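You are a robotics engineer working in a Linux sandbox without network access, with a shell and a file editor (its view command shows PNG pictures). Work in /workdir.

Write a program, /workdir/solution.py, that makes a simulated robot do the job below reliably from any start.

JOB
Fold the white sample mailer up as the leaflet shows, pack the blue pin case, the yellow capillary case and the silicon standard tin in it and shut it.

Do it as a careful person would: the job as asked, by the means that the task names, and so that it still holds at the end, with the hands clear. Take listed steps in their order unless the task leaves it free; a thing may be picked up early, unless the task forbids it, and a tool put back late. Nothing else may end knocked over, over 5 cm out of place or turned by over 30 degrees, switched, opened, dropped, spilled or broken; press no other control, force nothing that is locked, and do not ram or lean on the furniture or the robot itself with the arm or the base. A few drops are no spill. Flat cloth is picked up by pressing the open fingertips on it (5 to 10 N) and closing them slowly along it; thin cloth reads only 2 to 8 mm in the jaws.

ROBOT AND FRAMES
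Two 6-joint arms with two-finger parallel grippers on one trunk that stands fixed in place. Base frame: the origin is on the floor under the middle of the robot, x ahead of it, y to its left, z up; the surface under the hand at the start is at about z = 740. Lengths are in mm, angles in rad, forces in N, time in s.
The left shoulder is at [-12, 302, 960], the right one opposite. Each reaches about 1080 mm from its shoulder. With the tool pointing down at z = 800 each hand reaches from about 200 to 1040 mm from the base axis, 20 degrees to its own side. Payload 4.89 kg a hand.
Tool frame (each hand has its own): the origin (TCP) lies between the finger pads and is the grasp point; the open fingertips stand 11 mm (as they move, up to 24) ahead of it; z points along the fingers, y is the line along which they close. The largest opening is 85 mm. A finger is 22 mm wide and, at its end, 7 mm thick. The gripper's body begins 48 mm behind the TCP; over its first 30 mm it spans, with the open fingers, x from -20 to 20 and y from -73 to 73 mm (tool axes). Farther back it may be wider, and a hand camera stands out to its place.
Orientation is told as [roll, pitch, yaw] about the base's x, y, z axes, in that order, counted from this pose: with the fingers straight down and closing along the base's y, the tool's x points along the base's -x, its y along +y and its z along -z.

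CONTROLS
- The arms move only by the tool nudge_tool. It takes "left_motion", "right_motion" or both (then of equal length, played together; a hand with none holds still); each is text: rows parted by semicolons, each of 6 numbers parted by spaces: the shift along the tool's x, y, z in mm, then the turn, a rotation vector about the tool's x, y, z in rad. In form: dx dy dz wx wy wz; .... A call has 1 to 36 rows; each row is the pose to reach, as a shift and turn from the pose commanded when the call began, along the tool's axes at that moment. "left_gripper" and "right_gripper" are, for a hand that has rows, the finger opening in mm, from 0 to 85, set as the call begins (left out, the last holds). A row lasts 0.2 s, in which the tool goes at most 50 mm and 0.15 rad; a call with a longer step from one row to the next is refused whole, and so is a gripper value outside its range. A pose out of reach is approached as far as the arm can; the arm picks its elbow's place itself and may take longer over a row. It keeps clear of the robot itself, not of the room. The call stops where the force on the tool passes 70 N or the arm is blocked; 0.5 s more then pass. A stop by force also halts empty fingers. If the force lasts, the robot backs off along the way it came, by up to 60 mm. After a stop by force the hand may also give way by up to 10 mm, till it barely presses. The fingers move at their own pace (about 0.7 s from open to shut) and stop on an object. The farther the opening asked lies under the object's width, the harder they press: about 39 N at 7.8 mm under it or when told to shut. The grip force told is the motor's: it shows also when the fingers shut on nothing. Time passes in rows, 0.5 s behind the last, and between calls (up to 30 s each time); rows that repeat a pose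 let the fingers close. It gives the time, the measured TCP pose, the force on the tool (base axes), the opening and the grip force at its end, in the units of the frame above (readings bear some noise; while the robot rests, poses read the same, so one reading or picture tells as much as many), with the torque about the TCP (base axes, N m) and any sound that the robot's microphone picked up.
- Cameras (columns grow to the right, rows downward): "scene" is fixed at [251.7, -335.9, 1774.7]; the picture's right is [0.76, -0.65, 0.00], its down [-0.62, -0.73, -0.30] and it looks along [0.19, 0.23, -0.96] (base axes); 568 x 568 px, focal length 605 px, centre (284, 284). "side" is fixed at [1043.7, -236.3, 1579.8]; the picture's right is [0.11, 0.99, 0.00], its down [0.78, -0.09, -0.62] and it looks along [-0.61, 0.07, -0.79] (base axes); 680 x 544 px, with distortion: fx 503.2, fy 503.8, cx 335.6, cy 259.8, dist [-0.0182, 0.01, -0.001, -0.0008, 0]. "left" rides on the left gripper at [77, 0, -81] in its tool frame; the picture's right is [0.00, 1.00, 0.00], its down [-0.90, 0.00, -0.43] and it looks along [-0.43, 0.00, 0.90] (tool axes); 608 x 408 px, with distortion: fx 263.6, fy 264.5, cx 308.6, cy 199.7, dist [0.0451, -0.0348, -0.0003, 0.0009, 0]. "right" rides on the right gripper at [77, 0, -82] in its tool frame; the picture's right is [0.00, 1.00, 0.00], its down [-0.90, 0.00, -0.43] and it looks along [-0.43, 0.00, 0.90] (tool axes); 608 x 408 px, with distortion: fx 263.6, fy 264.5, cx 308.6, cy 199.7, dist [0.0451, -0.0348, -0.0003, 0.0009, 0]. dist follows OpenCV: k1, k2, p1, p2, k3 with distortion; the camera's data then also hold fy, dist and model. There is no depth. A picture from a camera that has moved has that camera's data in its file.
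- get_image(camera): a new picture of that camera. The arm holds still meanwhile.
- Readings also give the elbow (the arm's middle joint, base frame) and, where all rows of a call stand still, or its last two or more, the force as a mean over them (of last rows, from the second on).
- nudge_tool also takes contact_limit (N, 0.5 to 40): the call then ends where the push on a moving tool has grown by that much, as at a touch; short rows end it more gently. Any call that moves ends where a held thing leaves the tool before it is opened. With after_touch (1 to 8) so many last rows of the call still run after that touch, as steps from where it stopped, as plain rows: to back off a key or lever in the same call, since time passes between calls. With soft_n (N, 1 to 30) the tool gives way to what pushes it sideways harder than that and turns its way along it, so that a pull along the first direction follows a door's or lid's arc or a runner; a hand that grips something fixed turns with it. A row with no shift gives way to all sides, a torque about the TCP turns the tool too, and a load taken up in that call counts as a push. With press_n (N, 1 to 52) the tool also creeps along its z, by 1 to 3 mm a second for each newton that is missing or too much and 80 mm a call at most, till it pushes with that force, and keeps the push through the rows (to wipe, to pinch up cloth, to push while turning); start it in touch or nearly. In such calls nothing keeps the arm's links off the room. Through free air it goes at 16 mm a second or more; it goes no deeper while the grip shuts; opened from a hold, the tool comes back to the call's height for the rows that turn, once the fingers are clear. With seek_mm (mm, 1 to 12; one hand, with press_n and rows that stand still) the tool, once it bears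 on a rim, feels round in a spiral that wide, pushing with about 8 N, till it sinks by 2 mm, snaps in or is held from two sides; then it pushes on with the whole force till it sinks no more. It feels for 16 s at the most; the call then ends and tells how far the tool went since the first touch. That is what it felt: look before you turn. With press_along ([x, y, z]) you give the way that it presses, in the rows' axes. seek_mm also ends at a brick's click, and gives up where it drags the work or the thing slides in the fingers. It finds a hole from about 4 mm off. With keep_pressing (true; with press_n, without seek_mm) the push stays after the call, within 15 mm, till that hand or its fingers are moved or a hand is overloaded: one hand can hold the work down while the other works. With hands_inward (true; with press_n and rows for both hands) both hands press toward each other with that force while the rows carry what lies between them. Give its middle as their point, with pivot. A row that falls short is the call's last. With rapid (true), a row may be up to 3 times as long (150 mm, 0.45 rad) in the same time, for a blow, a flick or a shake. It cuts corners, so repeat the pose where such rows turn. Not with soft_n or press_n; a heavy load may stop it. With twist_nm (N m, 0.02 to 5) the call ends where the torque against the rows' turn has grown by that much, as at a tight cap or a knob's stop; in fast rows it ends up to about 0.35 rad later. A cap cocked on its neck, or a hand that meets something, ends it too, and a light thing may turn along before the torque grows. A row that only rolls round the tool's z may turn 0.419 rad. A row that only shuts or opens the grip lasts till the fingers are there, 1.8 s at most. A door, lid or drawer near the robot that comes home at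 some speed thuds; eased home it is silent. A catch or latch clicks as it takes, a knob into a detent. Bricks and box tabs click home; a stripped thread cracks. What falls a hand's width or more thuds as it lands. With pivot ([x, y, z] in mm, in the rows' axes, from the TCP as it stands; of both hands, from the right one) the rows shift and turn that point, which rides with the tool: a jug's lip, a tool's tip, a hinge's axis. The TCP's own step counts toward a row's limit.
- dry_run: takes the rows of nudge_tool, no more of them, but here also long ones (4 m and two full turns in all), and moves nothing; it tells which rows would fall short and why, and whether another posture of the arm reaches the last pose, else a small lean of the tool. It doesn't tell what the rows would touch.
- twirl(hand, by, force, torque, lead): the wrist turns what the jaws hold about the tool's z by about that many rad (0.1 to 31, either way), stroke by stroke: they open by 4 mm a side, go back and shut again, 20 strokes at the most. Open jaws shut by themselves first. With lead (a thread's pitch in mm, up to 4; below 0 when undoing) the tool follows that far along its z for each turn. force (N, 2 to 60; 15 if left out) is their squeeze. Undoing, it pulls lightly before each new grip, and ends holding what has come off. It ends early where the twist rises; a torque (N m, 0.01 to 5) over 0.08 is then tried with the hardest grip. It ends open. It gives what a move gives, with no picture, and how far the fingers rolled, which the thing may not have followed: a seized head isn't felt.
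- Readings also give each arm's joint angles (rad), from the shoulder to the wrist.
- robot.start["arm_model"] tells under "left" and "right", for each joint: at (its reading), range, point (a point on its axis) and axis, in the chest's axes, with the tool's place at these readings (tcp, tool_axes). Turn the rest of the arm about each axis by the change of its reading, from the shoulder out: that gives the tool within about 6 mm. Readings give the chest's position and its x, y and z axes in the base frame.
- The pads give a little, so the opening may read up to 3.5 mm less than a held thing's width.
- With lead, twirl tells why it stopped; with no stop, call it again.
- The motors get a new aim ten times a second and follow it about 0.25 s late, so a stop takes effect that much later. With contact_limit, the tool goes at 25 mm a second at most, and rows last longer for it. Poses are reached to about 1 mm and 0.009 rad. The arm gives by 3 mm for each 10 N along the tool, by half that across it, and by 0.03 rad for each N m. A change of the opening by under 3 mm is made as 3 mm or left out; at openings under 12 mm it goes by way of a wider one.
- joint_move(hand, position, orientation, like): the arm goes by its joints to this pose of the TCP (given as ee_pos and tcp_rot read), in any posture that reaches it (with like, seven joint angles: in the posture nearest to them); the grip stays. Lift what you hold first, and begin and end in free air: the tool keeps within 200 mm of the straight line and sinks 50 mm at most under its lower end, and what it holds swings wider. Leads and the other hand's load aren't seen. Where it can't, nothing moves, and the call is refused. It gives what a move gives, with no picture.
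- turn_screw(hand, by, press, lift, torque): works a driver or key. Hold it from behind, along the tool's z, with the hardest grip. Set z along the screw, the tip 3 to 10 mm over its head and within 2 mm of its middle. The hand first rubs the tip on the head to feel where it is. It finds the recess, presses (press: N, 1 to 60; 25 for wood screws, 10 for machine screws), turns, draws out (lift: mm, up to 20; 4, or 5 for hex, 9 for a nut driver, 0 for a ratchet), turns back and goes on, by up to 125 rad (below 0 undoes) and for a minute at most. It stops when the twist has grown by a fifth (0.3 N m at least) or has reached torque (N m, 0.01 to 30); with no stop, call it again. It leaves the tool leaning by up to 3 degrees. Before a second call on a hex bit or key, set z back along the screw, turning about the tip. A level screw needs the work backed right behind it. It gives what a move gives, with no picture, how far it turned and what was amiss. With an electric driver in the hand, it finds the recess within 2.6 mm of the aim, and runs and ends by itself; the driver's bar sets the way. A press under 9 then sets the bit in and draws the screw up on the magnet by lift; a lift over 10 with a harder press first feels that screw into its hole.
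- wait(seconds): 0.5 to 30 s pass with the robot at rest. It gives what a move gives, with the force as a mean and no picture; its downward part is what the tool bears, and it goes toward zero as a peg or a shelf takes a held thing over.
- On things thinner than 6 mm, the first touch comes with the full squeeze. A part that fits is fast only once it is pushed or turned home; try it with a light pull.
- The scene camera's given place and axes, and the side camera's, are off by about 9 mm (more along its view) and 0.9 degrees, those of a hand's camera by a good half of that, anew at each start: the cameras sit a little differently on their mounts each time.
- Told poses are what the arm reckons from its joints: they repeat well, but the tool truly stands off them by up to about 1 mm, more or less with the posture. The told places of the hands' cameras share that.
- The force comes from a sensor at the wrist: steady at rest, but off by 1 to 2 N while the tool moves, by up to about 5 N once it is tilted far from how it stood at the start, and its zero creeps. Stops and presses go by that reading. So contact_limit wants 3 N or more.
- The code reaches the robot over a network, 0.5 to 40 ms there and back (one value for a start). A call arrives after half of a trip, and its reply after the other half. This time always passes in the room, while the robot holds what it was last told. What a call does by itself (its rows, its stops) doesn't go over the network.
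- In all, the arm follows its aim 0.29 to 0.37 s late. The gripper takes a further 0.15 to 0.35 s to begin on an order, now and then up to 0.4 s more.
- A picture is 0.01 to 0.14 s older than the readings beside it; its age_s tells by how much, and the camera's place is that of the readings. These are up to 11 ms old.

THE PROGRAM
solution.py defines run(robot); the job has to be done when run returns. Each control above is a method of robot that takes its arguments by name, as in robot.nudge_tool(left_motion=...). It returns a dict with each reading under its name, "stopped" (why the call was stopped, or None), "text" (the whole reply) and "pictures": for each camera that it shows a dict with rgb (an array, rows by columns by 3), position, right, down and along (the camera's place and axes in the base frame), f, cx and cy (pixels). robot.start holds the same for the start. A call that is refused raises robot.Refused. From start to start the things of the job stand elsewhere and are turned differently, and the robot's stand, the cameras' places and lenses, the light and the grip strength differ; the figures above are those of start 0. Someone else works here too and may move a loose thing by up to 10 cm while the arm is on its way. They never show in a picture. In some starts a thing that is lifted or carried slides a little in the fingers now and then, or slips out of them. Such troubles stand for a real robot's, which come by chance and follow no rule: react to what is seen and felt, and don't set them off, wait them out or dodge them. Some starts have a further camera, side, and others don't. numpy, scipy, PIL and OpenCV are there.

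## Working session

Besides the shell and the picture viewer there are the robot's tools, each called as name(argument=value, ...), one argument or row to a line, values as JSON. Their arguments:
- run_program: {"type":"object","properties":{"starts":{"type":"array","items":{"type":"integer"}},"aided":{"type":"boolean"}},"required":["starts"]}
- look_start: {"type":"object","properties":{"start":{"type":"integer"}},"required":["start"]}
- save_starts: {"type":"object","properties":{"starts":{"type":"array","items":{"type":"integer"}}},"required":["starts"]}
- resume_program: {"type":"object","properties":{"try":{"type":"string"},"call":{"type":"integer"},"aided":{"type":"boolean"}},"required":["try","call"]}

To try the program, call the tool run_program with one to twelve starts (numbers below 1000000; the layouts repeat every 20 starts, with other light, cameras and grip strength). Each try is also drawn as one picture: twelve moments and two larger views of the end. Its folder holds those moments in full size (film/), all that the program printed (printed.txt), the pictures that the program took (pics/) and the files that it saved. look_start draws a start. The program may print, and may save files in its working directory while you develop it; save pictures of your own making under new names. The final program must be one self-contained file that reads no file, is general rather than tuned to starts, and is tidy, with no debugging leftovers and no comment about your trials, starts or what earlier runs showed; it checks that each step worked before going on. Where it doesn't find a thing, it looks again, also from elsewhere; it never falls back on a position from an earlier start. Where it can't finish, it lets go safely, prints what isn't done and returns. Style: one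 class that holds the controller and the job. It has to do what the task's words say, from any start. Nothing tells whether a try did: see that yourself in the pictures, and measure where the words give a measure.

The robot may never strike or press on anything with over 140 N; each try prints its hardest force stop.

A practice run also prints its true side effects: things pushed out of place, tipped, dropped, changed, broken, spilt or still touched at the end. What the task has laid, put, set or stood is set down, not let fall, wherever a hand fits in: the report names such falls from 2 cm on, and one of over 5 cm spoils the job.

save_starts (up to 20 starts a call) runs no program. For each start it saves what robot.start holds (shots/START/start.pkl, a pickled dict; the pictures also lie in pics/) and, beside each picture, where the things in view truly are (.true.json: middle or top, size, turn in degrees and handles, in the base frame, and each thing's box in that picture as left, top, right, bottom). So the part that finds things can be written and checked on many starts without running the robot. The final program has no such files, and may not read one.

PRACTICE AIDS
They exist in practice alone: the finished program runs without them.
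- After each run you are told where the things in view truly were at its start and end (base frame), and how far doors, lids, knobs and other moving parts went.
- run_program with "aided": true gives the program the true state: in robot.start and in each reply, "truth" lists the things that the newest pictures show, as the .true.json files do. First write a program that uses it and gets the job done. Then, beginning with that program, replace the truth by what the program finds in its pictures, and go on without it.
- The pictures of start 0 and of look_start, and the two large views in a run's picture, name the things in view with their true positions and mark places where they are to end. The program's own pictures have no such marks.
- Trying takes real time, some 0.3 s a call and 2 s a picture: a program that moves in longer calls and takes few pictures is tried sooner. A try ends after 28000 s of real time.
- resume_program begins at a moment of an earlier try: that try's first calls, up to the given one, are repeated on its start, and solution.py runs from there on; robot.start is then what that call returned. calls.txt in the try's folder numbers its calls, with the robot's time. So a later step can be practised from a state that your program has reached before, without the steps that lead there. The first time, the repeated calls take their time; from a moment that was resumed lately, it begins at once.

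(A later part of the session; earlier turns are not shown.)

View /tmp/s.png

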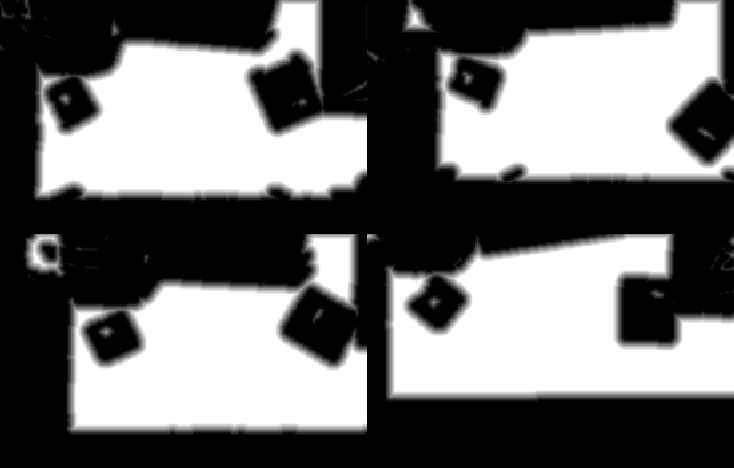

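```bash
cd /workdir; ls; ls dev src; wc -l dev/*.py src/*.py; cat src/a_model.py
```

```text
dev
pics
runs
shots
solution.py
src
start0
dev:
base.py
core.py
data.py
devrun.py
fake.py
geo.py
mk.sh
opt.py
sheet.py
steps.py
t1.py
t2.py
t3.py
t4.py
t5.py
tools.py
vision.py
vt.py

src:
a_model.py
b_vision.py
   70 dev/base.py
  122 dev/core.py
    9 dev/data.py
   57 dev/devrun.py
   97 dev/fake.py
   99 dev/geo.py
   48 dev/opt.py
   10 dev/sheet.py
  404 dev/steps.py
   15 dev/t1.py
   17 dev/t2.py
   24 dev/t3.py
   19 dev/t4.py
   26 dev/t5.py
   16 dev/tools.py
  247 dev/vision.py
   24 dev/vt.py
  172 src/a_model.py
  243 src/b_vision.py
 1719 total
"""Folds the sample mailer up, packs the two cases and the tin in it and shuts it.

One hand holds the mailer while the other bends a crease well past its angle, so that it springs back to about square.
The hands' cameras, calibrated on the flat blank, fit a jointed model of the mailer to its edges before and after each step.
Places on the mailer are given in its own frame: origin on the table under the base's middle, x toward the lid, y to the left.
Lengths are in mm and angles in degrees; side is 1 for left and -1 for right.
"""
import re
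from functools import partial
from types import SimpleNamespace

import cv2
import numpy as np
from scipy.ndimage import distance_transform_edt, maximum_filter
from scipy.optimize import least_squares
from scipy.spatial.transform import Rotation

HAND = {1: 'left', -1: 'right'}
DOWN = np.diag([-1.0, 1.0, -1.0])
UP = np.array([0.0, 0.0, 1.0])
TABLE = 740.0
CARD = 2.5
POSE = ['x', 'y', 'heading']
THICK = 16.0


class Trouble(Exception):
    """A step went wrong and may be tried again."""


class Failure(Exception):
    """The job cannot go on."""


# ---------------------------------------------------------------- geometry

def unit(vector):
    return np.asarray(vector, float) / np.linalg.norm(vector)


def turn(axis, degrees):
    return cv2.Rodrigues(np.asarray(axis, float) * np.radians(degrees))[0]


def tool(yaw=0.0, back=0.0, left=0.0):
    """Tool axes: pointing down, turned by yaw, the wrist leaning toward +x by back and toward +y by left."""
    wrist = [np.tan(np.radians(back)), np.tan(np.radians(left)), 1.0]
    return Rotation.align_vectors([unit(wrist)], [UP])[0].as_matrix() @ turn(UP, yaw) @ DOWN


def tip(opening=0.0):
    """Where the middle of the fingertips is, in tool axes."""
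    return UP * np.interp(opening, [0, 15, 30, 45, 60, 72, 85], [24.3, 24.5, 23.9, 22.2, 19.0, 16.0, 11.2])


def foremost(axes, direction):
    """The point of the tool that lies on a face which the shut fingertips push in a direction."""
    way = axes.T @ unit(direction)
    return tip() + way * (11 * abs(way[0]) + 7 * abs(way[1]))


def swing(crease, flat, toward, radius, angle):
    """A point on the outer face of a flap folded by angle, and the direction in which it goes on folding."""
    cos, sin = np.cos(np.radians(angle)), np.sin(np.radians(angle))
    flat, toward = np.asarray(flat, float), np.asarray(toward, float)
    onward = cos * toward - sin * flat
    return crease + radius * (cos * flat + sin * toward) - CARD / 2 * onward, onward


def lid_frame(angle):
    """The lid's crease, the direction in which the lid runs from it and the direction in which it shuts."""
    cos, sin = np.cos(np.radians(angle)), np.sin(np.radians(angle))
    return np.array([52.7, 0, 69.25]), np.array([-sin, 0, cos]), np.array([-cos, 0, -sin])


def on_tuck(lid, tuck, radius):
    crease, along, _ = lid_frame(lid)
    return crease + 99.5 * along + radius * lid_frame(lid + tuck)[1]


def borders(outline):
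    """The sides of a convex outline: their starts, their ends and their outward normals."""
    starts = np.array(outline, float)
    ends = np.roll(starts, -1, axis=0)
    out = (ends - starts)[:, ::-1] * [1, -1] / np.linalg.norm(ends - starts, axis=1, keepdims=True)
    return starts, ends, out * np.sign(out[0] @ (starts[0] - starts.mean(0)))


def dots(outline, spacing=4.0):
    """Points all along an outline, and the outward normal at each."""
    rows = []
    for start, end, out in zip(*borders(outline)):
        count = max(1, round(np.linalg.norm(end - start) / spacing))
        rows += [(*(start + (end - start) * (k + 0.5) / count), 0, *out, 0) for k in range(count)]
    return np.hsplit(np.array(rows), 2)


def within(outline, points, margin=0.0):
    starts, _, out = borders(outline)
    return (points[..., :2] @ out.T - (starts * out).sum(1)).max(-1) < margin


def rectangle(length, width):
    return [(x * length / 2, y * width / 2) for x, y in ((-1, -1), (1, -1), (1, 1), (-1, 1))]


# ---------------------------------------------------------------- the things of the job

def blank():
    """The mailer's panels as they lie flat: parent, direction away from the crease, and outline from the crease on."""
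    panels = {
        'base': (None, None, rectangle(103, 176)),
        'front': ('base', (-1, 0), [(-51.5, -85), (-51.5, 85), (-119.5, 85), (-119.5, -85)]),
        'back': ('base', (1, 0), [(51.5, -85), (51.5, 85), (119.5, 85), (119.5, -85)]),
        'lid': ('back', (1, 0), [(119.5, -77), (119.5, 77), (219, 77), (219, -77)]),
        'tuck': ('lid', (1, 0), [(219, -72.5), (219, 72.5), (262, 72.5), (275, 66), (280, 53),
                                 (280, -53), (275, -66), (262, -72.5)])}
    ear = [(116.5, 84.7), (54.5, 84.7), (54.5, 128), (58, 132.3), (100.5, 132.3), (116.5, 105.7)]
    for side, name in HAND.items():
        for part, parent, outline in (
                ('back ear', 'back', ear),
                ('front ear', 'front', [(-x, y) for x, y in ear]),
                ('wing', 'lid', [(213, 77), (122, 77), (125.3, 92), (134, 106.5), (149, 124), (165, 136), (193, 136)]),
                ('wall', 'base', [(-53, 88), (53, 88), (53, 156), (-53, 156)]),
                ('ridge', f'{name} wall', [(-49, 156), (49, 156), (49, 163), (-49, 163)]),
                ('liner', f'{name} ridge', [(-48, 163), (48, 163), (45.5, 229), (-45.5, 229)])):
            panels[f'{name} {part}'] = (parent, (0, side), [(x, side * y) for x, y in outline])
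    return panels


PANELS = blank()
NAMES = list(PANELS)
CUT, SLOT = -1, -2


def mailer_edges():
    """Points on the mailer's edges: their panel, place, outward normal and kind (CUT, SLOT or the crease they lie on)."""
    rows = [(0, x, side * 81.7, CARD / 2, 0, 1, 0, SLOT) for side in HAND for x in np.linspace(-9, 9, 7)]
    for index, (name, (parent, _, outline)) in enumerate(PANELS.items()):
        points, out = dots(outline)
        kind = np.full(len(points), CUT)
        for other, (its_parent, _, its_outline) in PANELS.items():
            if name == its_parent or other == parent:
                kind[within(its_outline, points, 0.4)] = index if other == parent else NAMES.index(other)
        notch = (name == 'front') & (kind == CUT) & (np.abs(points[:, 1]) < 13)
        rows += list(np.column_stack([np.full(len(points), index), points, out, kind])[~notch])
    table = np.array(rows)
    return SimpleNamespace(panel=table[:, 0].astype(int), point=table[:, 1:4], out=table[:, 4:7], kind=table[:, 7].astype(int))


EDGES = mailer_edges()


def frames(state):
    """The rotations and shifts that take the panels from the flat blank to their places in the room."""
    placed = {'base': (turn(UP, state['heading']), np.array([state['x'], state['y'], TABLE + CARD / 2]))}
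    for name in NAMES[1:]:
        parent, (dx, dy), outline = PANELS[name]
        fold, crease = turn((dy, -dx, 0), state[name]), np.array([*outline[0], 0])
        spin, shift = placed[parent]
        placed[name] = spin @ fold, shift + spin @ (crease - fold @ crease)
    return [np.array(column) for column in zip(*placed.values())]


# The tint is what sets a thing's colour apart, from the logarithms of red, green and blue; patch is its area in mm^2.
TIN = SimpleNamespace(name='silicon standard tin', width=42, round=True, patch=(25, 500),
                      outline=[(21 * np.cos(a), 21 * np.sin(a)) for a in np.arange(32) * np.pi / 16],
                      tint=lambda r, g, b: (g - r > 0.22) & (g - b > 0.07))
BLUE = SimpleNamespace(name='blue pin case', width=50, round=False, patch=(500, 7000), outline=rectangle(80, 50),
                       tint=lambda r, g, b: (b - r > 0.55) & (b - g > 0.3))
YELLOW = SimpleNamespace(name='yellow capillary case', width=30, round=False, patch=(400, 6000), outline=rectangle(100, 30),
                         tint=lambda r, g, b: (r - b > 0.75) & (g - b > 0.5))
```

```bash
cd /workdir; cat src/b_vision.py
```

```text
# ---------------------------------------------------------------- finding edges in pictures

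def make_view(picture, hand):
    """A picture freed of distortion, with its camera and the derivatives by which edges are found."""
    lens = np.array([[picture['f'], 0, picture['cx']], [0, picture.get('fy', picture['f']), picture['cy']], [0, 0, 1]])
    rgb = cv2.undistort(np.ascontiguousarray(picture['rgb']), lens, np.array(picture.get('dist', np.zeros(5)), float))
    log = np.log(rgb.astype(np.float32) + 10)
    light = cv2.GaussianBlur(log.mean(2), (0, 0), 0.8)
    warmth = cv2.GaussianBlur(log[..., 0] - log[..., 2], (0, 0), 1.2)
    black = ((light < np.percentile(light, 70) - 0.75) & (np.abs(warmth) < 0.45)).astype(np.uint8)
    hidden = cv2.dilate(cv2.morphologyEx(black, cv2.MORPH_OPEN, np.ones((7, 7))) | (rgb.max(2) == 0), np.ones((9, 9)))

    def derive(image, *orders):
        return [cv2.Sobel(image, -1, dx, dy) / (8 if dx + dy == 1 else 4) for dx, dy in orders]
    return SimpleNamespace(
        hand=hand, lens=lens, log=log, shown=1 - hidden.astype(np.float32),
        slopes=np.dstack(derive(light, (1, 0), (0, 1)) + derive(1.5 * warmth, (1, 0), (0, 1))),
        bends=np.dstack(derive(light, (2, 0), (1, 1), (0, 2))), position=np.array(picture['position'], float),
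        axes=np.array([picture['right'], picture['down'], picture['along']], float))


def mounted(view, mount):
    """A view's camera, corrected by its mount's shift (mm), turn (degrees) and zoom (per cent)."""
    zoom = np.diag([1 + mount[6] / 100, 1 + mount[6] / 100, 1])
    return SimpleNamespace(place=view.position + mount[:3] @ view.axes, matrix=view.lens @ zoom @ turn(mount[3:6], 1) @ view.axes)


def pixels(camera, points):
    seen = (points - camera.place) @ camera.matrix.T
    return seen[..., :2] / np.maximum(seen[..., 2:], 1)


def sample(image, uv):
    uv = np.ascontiguousarray(np.clip(uv, -9, 9999), np.float32)
    return cv2.remap(image, uv.reshape(len(uv), -1, 2), None, cv2.INTER_LINEAR).reshape(uv.shape[:-1] + image.shape[2:])


def step_strength(slopes, nx, ny):
    """How sharply light and warmth change along the direction (nx, ny)."""
    lx, ly, wx, wy = np.moveaxis(slopes, -1, 0)
    return np.maximum(np.hypot(lx * nx + ly * ny, wx * nx + wy * ny) - 0.7 * np.abs(lx * ny - ly * nx), 0)


def line_strength(bends, nx, ny):
    """How strong a dark line runs across the direction (nx, ny)."""
    xx, xy, yy = np.moveaxis(bends, -1, 0)
    return np.maximum(0.6 * (xx * nx * nx + 2 * xy * nx * ny + yy * ny * ny), 0)


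def clearness(strength):
    return strength ** 2 / (strength ** 2 + 0.02 ** 2)


def edge_normals(camera, points, along):
    """The normals in the picture of edges through the points; zero for an edge that is seen end on."""
    normal = (pixels(camera, points + along) - pixels(camera, points))[:, ::-1] * [1, -1]
    length = np.linalg.norm(normal, axis=1, keepdims=True)
    return normal / np.maximum(length, 1e-6) * (length > 0.2)


def mailer_marks(state, camera):
    """The points of the mailer's edges that it turns to a camera. Cut edges show as dark lines, the others as steps."""
    spins, shifts = frames(state)
    spin = spins[EDGES.panel]
    points = np.einsum('nij,nj->ni', spin, EDGES.point) + shifts[EDGES.panel]
    out, face, ray = np.einsum('nij,nj->ni', spin, EDGES.out), spin[:, :, 2], camera.place - points
    ray /= np.linalg.norm(ray, axis=1, keepdims=True)
    normal = edge_normals(camera, points, np.cross(out, face))
    thickness = np.abs(((pixels(camera, points + CARD * face) - pixels(camera, points)) * normal).sum(1))
    line = (EDGES.kind == SLOT) | (EDGES.kind == CUT) & ((ray * out).sum(1) > 0) & (thickness > 1.1)
    shown = normal.any(1) & ((EDGES.kind < 0) | (np.abs([state.get(name, 0) for name in NAMES])[EDGES.kind] > 35))
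    for index, (_, _, outline) in enumerate(PANELS.values()):
        start, way = (points - shifts[index]) @ spins[index], ray @ spins[index]
        reach = -start[:, 2] / np.where(np.abs(way[:, 2]) < 1e-6, 1e-6, way[:, 2])
        shown &= ~((reach > 2) & (EDGES.panel != index) & within(outline, start + reach[:, None] * way, 1.5))
    local = (EDGES.point + (~line * np.sign((ray * face).sum(1)))[:, None] * CARD / 2 * UP)[shown]
    panel = EDGES.panel[shown]

    def place(state):
        spins, shifts = frames(state)
        return np.einsum('nij,nj->ni', spins[panel], local) + shifts[panel]
    return SimpleNamespace(place=place, normal=normal[shown], line=line[shown])


def item_marks(item, state, camera):
    """The points of an item's top edge and of those bottom edges that it turns to a camera."""
    rim, out = dots(item.outline, 3.0)
    spin, middle = turn(UP, state['heading']), np.array([state['x'], state['y'], state['top']])
    ray = (camera.place - middle) @ spin - rim
    near = (ray * out).sum(1) > 0.2 * np.linalg.norm(ray, axis=1)
    local, out = np.vstack([rim, rim[near] - THICK * UP]), np.vstack([out, out[near]])

    def place(state):
        return local @ turn(UP, state['heading']).T + [state['x'], state['y'], state['top']]
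    return SimpleNamespace(place=place, normal=edge_normals(camera, place(state), np.cross(out, UP) @ spin.T),
                           line=np.zeros(len(local), bool))


def match(view, camera, marks, state, reach):
    """Looks along the marks' normals for edges: where these lie, how clear they are, and which marks the view shows."""
    uv = pixels(camera, marks.place(state))
    offsets = np.arange(-reach - 0.5, reach + 0.6, 0.5)
    scan, (nx, ny) = uv[:, None] + offsets[:, None] * marks.normal[:, None], marks.normal.T[..., None]
    strength = sample(view.shown, scan) * np.where(marks.line[:, None], line_strength(sample(view.bends, scan), nx, ny),
                                                   step_strength(sample(view.slopes, scan), nx, ny))
    before, here, after, offsets = strength[:, :-2], strength[:, 1:-1], strength[:, 2:], offsets[1:-1]
    peak = clearness(here) * ((here > before) & (here >= after))
    best = np.arange(len(uv)), np.argmax(peak * here ** 0.3 * np.exp(-0.5 * (offsets / reach) ** 2), axis=1)
    vertex = 0.25 * (after - before)[best] / np.maximum((2 * here - before - after)[best], 1e-6)
    offset, shown = offsets[best[1]] + np.clip(vertex, -0.25, 0.25), sample(view.shown, uv) > 0.9
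    return SimpleNamespace(uv=uv + offset[:, None] * marks.normal, offset=offset, clear=peak[best] * shown, shown=shown)


def support(model, state, views, reach=1.5):
    """How many marks of a model the views show, and how many of these lie on clear edges."""
    found = [match(view, view.camera, model(state, view.camera), state, reach) for view in views]
    return (sum(one.shown.sum() for one in found),
            sum((one.clear * np.exp(-0.5 * (one.offset / reach) ** 2)).sum() for one in found))


def merit(model, state, views, reach=2.5):
    shown, met = support(model, state, views, reach)
    return met - 0.4 * shown


def agreement(model, state, views):
    shown, met = support(model, state, views)
    return met / (shown + 5)


def fit(model, state, free, views, reaches, mounts=None):
    """Moves the free values of a state till the model lies on the views' edges. Mounts, if given, are corrected too."""
    hands = list(mounts or {})
    prior = np.r_[[state[name] for name in free], np.zeros(7 * len(hands))]
    spread = np.r_[[5 if name in PANELS else 10 for name in free], [6, 6, 6, 0.7, 0.7, 0.7, 0.3] * len(hands)]
    values = np.concatenate([prior[:len(free)]] + [mounts[hand] for hand in hands])

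    def unpack(values):
        trial = dict(zip(hands, values[len(free):].reshape(-1, 7)))
        return {**state, **dict(zip(free, values))}, [mounted(view, trial[view.hand]) if hands else view.camera for view in views]

    for reach in reaches:
        now, cameras = unpack(values)
        marks = [model(now, camera) for camera in cameras]
        found = [match(view, camera, one, now, reach) for view, camera, one in zip(views, cameras, marks)]

        def misfit(values):
            trial, cameras = unpack(values)
            off = np.concatenate([edges.clear * ((pixels(camera, one.place(trial)) - edges.uv) * one.normal).sum(1)
                                  for camera, one, edges in zip(cameras, marks, found)])
            softened = np.sign(off) * reach / 4 * np.sqrt(np.log1p((4 * off / reach) ** 2))
            return np.r_[(values - prior) / spread, softened]
        values = least_squares(misfit, values, x_scale=spread, max_nfev=12).x
    if hands:
        mounts.update(zip(hands, values[len(free):].reshape(-1, 7)))
        for view in views:
            view.camera = mounted(view, mounts[view.hand])
    return unpack(values)[0]


def search(model, state, views, span, step, angles, count):
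    """The best few places of a model within a span of where the state has it, turned by any of the angles."""
    steps = np.arange(-span, span + 0.1, step)
    shifts = np.stack(np.meshgrid(steps, steps, [0.0], indexing='ij'), -1).reshape(-1, 3)
    scores = np.zeros((len(angles), len(shifts)), np.float32)
    for view in views:
        height, width = view.shown.shape
        maps = []
        for angle in np.arange(12) * np.pi / 12:
            clear = cv2.dilate(clearness(step_strength(view.slopes, np.cos(angle), np.sin(angle))).astype(np.float32), np.ones((5, 5)))
            maps.append(np.pad((cv2.GaussianBlur(clear, (0, 0), 2) - cv2.GaussianBlur(clear, (0, 0), 14)) * view.shown, 1))
        maps, moved = np.array(maps), (shifts @ view.camera.matrix.T).astype(np.float32)
        for score, angle in zip(scores, angles):
            turned = {**state, 'heading': state['heading'] + angle}
            marks = model(turned, view.camera)
            some = slice(None, None, 1 + len(marks.normal) // 250)
            seen = ((marks.place(turned)[some] - view.camera.place) @ view.camera.matrix.T).astype(np.float32)[:, None] + moved
            u, v = np.moveaxis(seen[..., :2] / np.maximum(seen[..., 2:], 1), -1, 0) + 1.5
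            way = np.round(np.arctan2(marks.normal[some, 1], marks.normal[some, 0]) * 12 / np.pi).astype(int) % 12
            score += maps[way[:, None], np.clip(v, 0, height + 1).astype(int), np.clip(u, 0, width + 1).astype(int)].mean(0)
    scores = scores.reshape(len(angles), len(steps), len(steps))
    peaks = np.argwhere(scores == maximum_filter(scores, 5))
    return [{**state, 'heading': state['heading'] + angles[k], 'x': state['x'] + steps[i], 'y': state['y'] + steps[j]}
            for k, i, j in peaks[np.argsort(-scores[tuple(peaks.T)])[:count]]]


def sweep(state, name, low, high, views):
    """The state with that angle of one crease which fits the views best."""
    angles = np.arange(low, high + 0.1, {'back': 1.5, 'lid': 2}.get(name, 3))
    return max(({**state, name: angle} for angle in angles), key=lambda trial: merit(mailer_marks, trial, views))


def coloured_places(item, view, height):
    """Where patches of an item's colour and size would lie at a height."""
    tinted = item.tint(*np.moveaxis(cv2.GaussianBlur(view.log, (0, 0), 0.7), -1, 0)).astype(np.uint8)
    _, _, stats, middles = cv2.connectedComponentsWithStats(cv2.morphologyEx(tinted, cv2.MORPH_CLOSE, np.ones((5, 5))))
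    for area, middle in zip(stats[1:, cv2.CC_STAT_AREA], middles[1:]):
        ray = np.linalg.solve(view.camera.matrix, [*middle, 1])
        depth = (height - view.camera.place[2]) / min(ray[2], -1e-3)
        if item.patch[0] < area * (depth / view.lens[0, 0]) ** 2 / -min(ray[2], -1e-3) < item.patch[1]:
            yield (view.camera.place + depth * ray)[:2]


def has_colour(item, state, views):
    """Whether the views show an item's colour on its top."""
    grid = np.stack(np.meshgrid(np.arange(-49, 50, 2), np.arange(-25, 26, 2), [0]), -1).reshape(-1, 3)
    points = grid[within(item.outline, grid, -1)] @ turn(UP, state['heading']).T + [state['x'], state['y'], state['top']]
    return max(item.tint(*sample(view.log, pixels(view.camera, points)).T).mean() for view in views) > (0.02 if item.round else 0.25)


def find_item(item, views, places, span=15, tops=(THICK + 8,)):
    """The item as the views show it near one of the places, or None."""
    model, angles = partial(item_marks, item), [0] if item.round else np.arange(-90, 90, 5)
    free = ['x', 'y', 'top'] + ['heading'] * (not item.round)
    trials = [fit(model, trial, free, views, (4, 3, 2)) for x, y in places for top in tops
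              for trial in search(model, {'x': x, 'y': y, 'top': TABLE + top, 'heading': 0}, views, span, 3, angles, 3)]
    trials = [trial for trial in trials if agreement(model, trial, views) > 0.5 and has_colour(item, trial, views)]
    return max(trials, key=lambda trial: merit(model, trial, views, 1.5), default=None)


def bare_table(state, views):
    """A function that tells how far points are from anything but bare table, from views of the flat blank."""
    corner, pitch = np.array([100.0, -600.0]), 4.0
    grid = np.dstack([corner + pitch * np.moveaxis(np.mgrid[:180, :300], 0, -1), np.full((180, 300), TABLE)])
    local = (grid - [state['x'], state['y'], TABLE]) @ turn(UP, state['heading'])
    under, around = (np.any([within(outline, local, margin) for _, _, outline in PANELS.values()], 0) for margin in (6, 25))
    votes, looks = np.zeros(under.shape), np.zeros(under.shape)
    for view in views:
        uv = pixels(view.camera, grid)
        shown, colour = sample(view.shown, uv) > 0.9, sample(cv2.GaussianBlur(view.log, (0, 0), 1.5), uv)
        if (shown & around & ~under).any():
            colour = colour - np.median(colour[shown & around & ~under], 0)
            votes += shown & (np.abs(colour[..., 0] - colour[..., 2]) < 0.06) & (np.abs(colour.mean(2)) < 0.4)
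            looks += shown
    bare = cv2.medianBlur((under | (votes > 0.4 * looks)).astype(np.uint8), 3)
    room = pitch * (distance_transform_edt(np.pad(bare, 1))[1:-1, 1:-1] - 0.5)

    def room_at(points):
        index = np.clip(np.round((points - corner) / pitch).astype(int), 0, np.array(room.shape) - 1)
        return room[index[..., 0], index[..., 1]]
    return room_at
```

```bash
cd /workdir; cat dev/core.py; cat dev/devrun.py; cat dev/mk.sh
```

```text
import numpy as np
import cv2
from scipy.spatial.transform import Rotation

HANDS = ('left', 'right')
HAND = {1: 'left', -1: 'right'}
DOWN = np.diag([-1.0, 1.0, -1.0])
UP = np.array([0.0, 0.0, 1.0])
TABLE = 740.0
CARD = 2.5


def unit(v):
    v = np.asarray(v, float)
    return v / np.linalg.norm(v)


def turn(axis, degrees):
    return Rotation.from_rotvec(np.asarray(axis, float) * np.radians(degrees)).as_matrix()


def tool(yaw=0.0, back=0.0, left=0.0):
    """Tool axes: turned by yaw, the wrist leaning toward +x and +y by so many degrees."""
    z = -unit([np.tan(np.radians(back)), np.tan(np.radians(left)), 1.0])
    tilt = Rotation.align_vectors([z], [-UP])[0].as_matrix()
    return tilt @ turn(UP, yaw) @ DOWN


def tip(opening):
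    """Where the middle of the fingertips is, in tool axes."""
    return np.array([0.0, 0.0, np.interp(opening, [0, 15, 30, 45, 60, 72, 85], [24.3, 24.5, 23.9, 22.2, 19.0, 16.0, 11.2])])


def foremost(axes, direction):
    """The point of the tool that lies on a face which the shut fingertips push in a direction."""
    d = axes.T @ unit(direction)
    return tip(0) + d * (11 * abs(d[0]) + 7 * abs(d[1]))


def swing(hinge, flat, toward, radius, angle):
    """Point on the outer face of a flap folded by angle, and the direction in which it goes on folding."""
    c, s = np.cos(np.radians(angle)), np.sin(np.radians(angle))
    flat, toward = np.asarray(flat, float), np.asarray(toward, float)
    normal = c * toward - s * flat
    return hinge + radius * (c * flat + s * toward) - CARD / 2 * normal, normal


class Core:
    def __init__(self, robot):
        self.robot = robot
        self.now = dict(robot.start)
        self.aim = {h: self.measured(h) for h in HANDS}
        self.holding = set()
        self.origin, self.axes = np.zeros(3), np.eye(3)

    def measured(self, hand):
        return (np.array(self.now[hand + '_ee_pos'], float),
                Rotation.from_euler('xyz', self.now[hand + '_tcp_rot']).as_matrix() @ DOWN)

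    def force(self, hand):
        return self.axes.T @ np.array(self.now[hand + '_ft_force'], float)

    def at(self, point, axes, offset):
        """The TCP pose that puts a point of the tool on a point of the mailer's frame."""
        axes = self.axes @ axes
        return self.origin + self.axes @ np.asarray(point, float) - axes @ offset, axes

    def where(self, hand, offset):
        p, axes = self.measured(hand)
        return self.axes.T @ (p + axes @ offset - self.origin)

    def move(self, paths, grip=None, step=40.0, **options):
        """Takes each hand through its poses; returns why it was stopped, if it was."""
        rows = {}
        for hand, poses in paths.items():
            rows[hand], (p0, r0) = [], self.aim[hand]
            for p1, r1 in poses:
                spin = Rotation.from_matrix(r0.T @ r1).as_rotvec()
                n = max(1, int(np.ceil(max(np.linalg.norm(p1 - p0) / step, np.linalg.norm(spin) / 0.14))))
                rows[hand] += [(p0 + (p1 - p0) * k / n, r0 @ Rotation.from_rotvec(spin * k / n).as_matrix()) for k in range(1, n + 1)]
                p0, r0 = p1, r1
        count = max(map(len, rows.values()))
        for first in range(0, count, 36):
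            call = {hand + '_gripper': float(w) for hand, w in (grip or {}).items()}
            for hand, poses in rows.items():
                p0, r0 = self.aim[hand]
                part = [poses[min(k, len(poses) - 1)] for k in range(first, min(first + 36, count))]
                call[hand + '_motion'] = '; '.join(
                    ' '.join('%.4f' % v for v in [*r0.T @ (p - p0), *Rotation.from_matrix(r0.T @ r).as_rotvec()]) for p, r in part)
                self.aim[hand] = part[-1]
            self.now.update(self.robot.nudge_tool(**call, **options))
            if self.now['stopped'] or 'press_n' in options:
                self.settle(*paths)
            if self.now['stopped']:
                return self.now['stopped']
        return None

    def settle(self, *hands):
        for hand in hands:
            self.aim[hand] = self.measured(hand)

    def travel(self, paths, grip=None):
        """A move through free air."""
        stopped = self.move(paths, grip)
        if stopped:
            print('STOP', stopped)
        for hand, poses in paths.items():
            e = np.linalg.norm(self.measured(hand)[0] - poses[-1][0])
            if e > 3: print('OFF', hand, round(e, 1), [l for l in self.now['text'].split('\n') if not l.startswith(('left', 'right', 'chest', 'clock'))])
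        self.settle(*paths)

    def shifted(self, hand, by):
        p, axes = self.aim[hand]
        return p + self.axes @ np.asarray(by, float), axes

    def push(self, hand, poses, direction, newtons, **options):
        along = self.aim[hand][1].T @ self.axes @ unit(direction)
        return self.move({hand: poses}, press_n=newtons, press_along=[float(v) for v in along], **options)

    def wait(self, seconds):
        self.now.update(self.robot.wait(seconds=seconds))


def print(*a):
    with open('log.txt', 'a') as f: f.write(' '.join(map(str, a)) + '\n')


class Ear:
    def __init__(self, robot): self.r = robot; self.start = robot.start; self.Refused = robot.Refused
    def __getattr__(self, name):
        def call(**k):
            reply = getattr(self.r, name)(**k)
            odd = [l for l in reply.get('text', '').split('\n') if l.strip() and not l.startswith(('left_', 'right_', 'chest', 'clock')) and 'joints allow' not in l]
            if odd and name != 'get_image': print('     >', ' | '.join(odd)[:230])
            return reply
        return call


class Dev(Steps):
    T = {}
    def __init__(self, robot): super().__init__(Ear(robot))
    def look(self, cam):
        reply = self.robot.get_image(camera=cam)
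        for t in reply.get('truth', []):
            self.T[t['name'].replace('white sample mailer', 'M')] = dict(t, when=self.now['clock'])
        pic = reply['pictures'][cam]
        if cam != 'scene':
            import pickle
            self.count = getattr(self, 'count', 0) + 1
            pickle.dump(dict(pic={k: v for k, v in pic.items() if k != 'rgb'}, png=cv2.imencode('.png', pic['rgb'])[1], cam=cam, truth=reply.get('truth'), now={k: v for k, v in self.now.items() if k not in ('pictures', 'text', 'truth', 'arm_model')}), open('v%03d.pkl' % self.count, 'wb'))
        return pic

    def fresh(self):
        return {k: v for k, v in self.T.items() if v['when'] == self.now['clock']}

    def locate(self, cam):
        self.look(cam)
        for c in ('scene', 'left', 'right'):
            if 'M' not in self.fresh(): self.look(c)
        m = self.T['M']
        self.origin, self.axes = np.array([*m['centre'][:2], TABLE]), turn(UP, m['yaw'] + 90)
        self.report('loc')

    def report(self, tag):
        T = self.fresh(); m = T.get('M', {})
        short = lambda k: ''.join(w[0] if w in ('left', 'right', 'wall') else w[:3].title() for w in k[2:].split())
        print('%s t=%.0f' % (tag, self.now['clock']), m.get('centre'), m.get('yaw'), m.get('tilt') or '', ' '.join('%s=%.0f' % (short(k), v['now']) for k, v in sorted(T.items()) if 'now' in v and abs(v['now']) > 1.5))

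    def show(self, tag, *cams):
        for c in cams: self.look(c)
        self.look('scene')
        self.report(' ' + tag)

    def note(self, tag, hand, *values):
        import re
        np.set_printoptions(suppress=True)
        sound = re.findall(r'[^.\n]*(?:click|thud|crack|sound)[^.\n]*', self.now['text'])
        print('  ', tag, hand[0], 'F', np.round(self.force(hand), 1), 'w %.1f' % self.now[hand + '_grip_width'], *[np.round(v, 1) for v in values], *sound)

#!/bin/bash
# usage: mk.sh 'stage; stage'
cd /workdir
{ cat dev/core.py dev/steps.py dev/devrun.py; echo "def run(robot):"; echo "    j = Dev(robot); j.locate('scene')"; echo "$1" | sed 's/^/    /'; } > solution.py
python3 -c "import solution"
```

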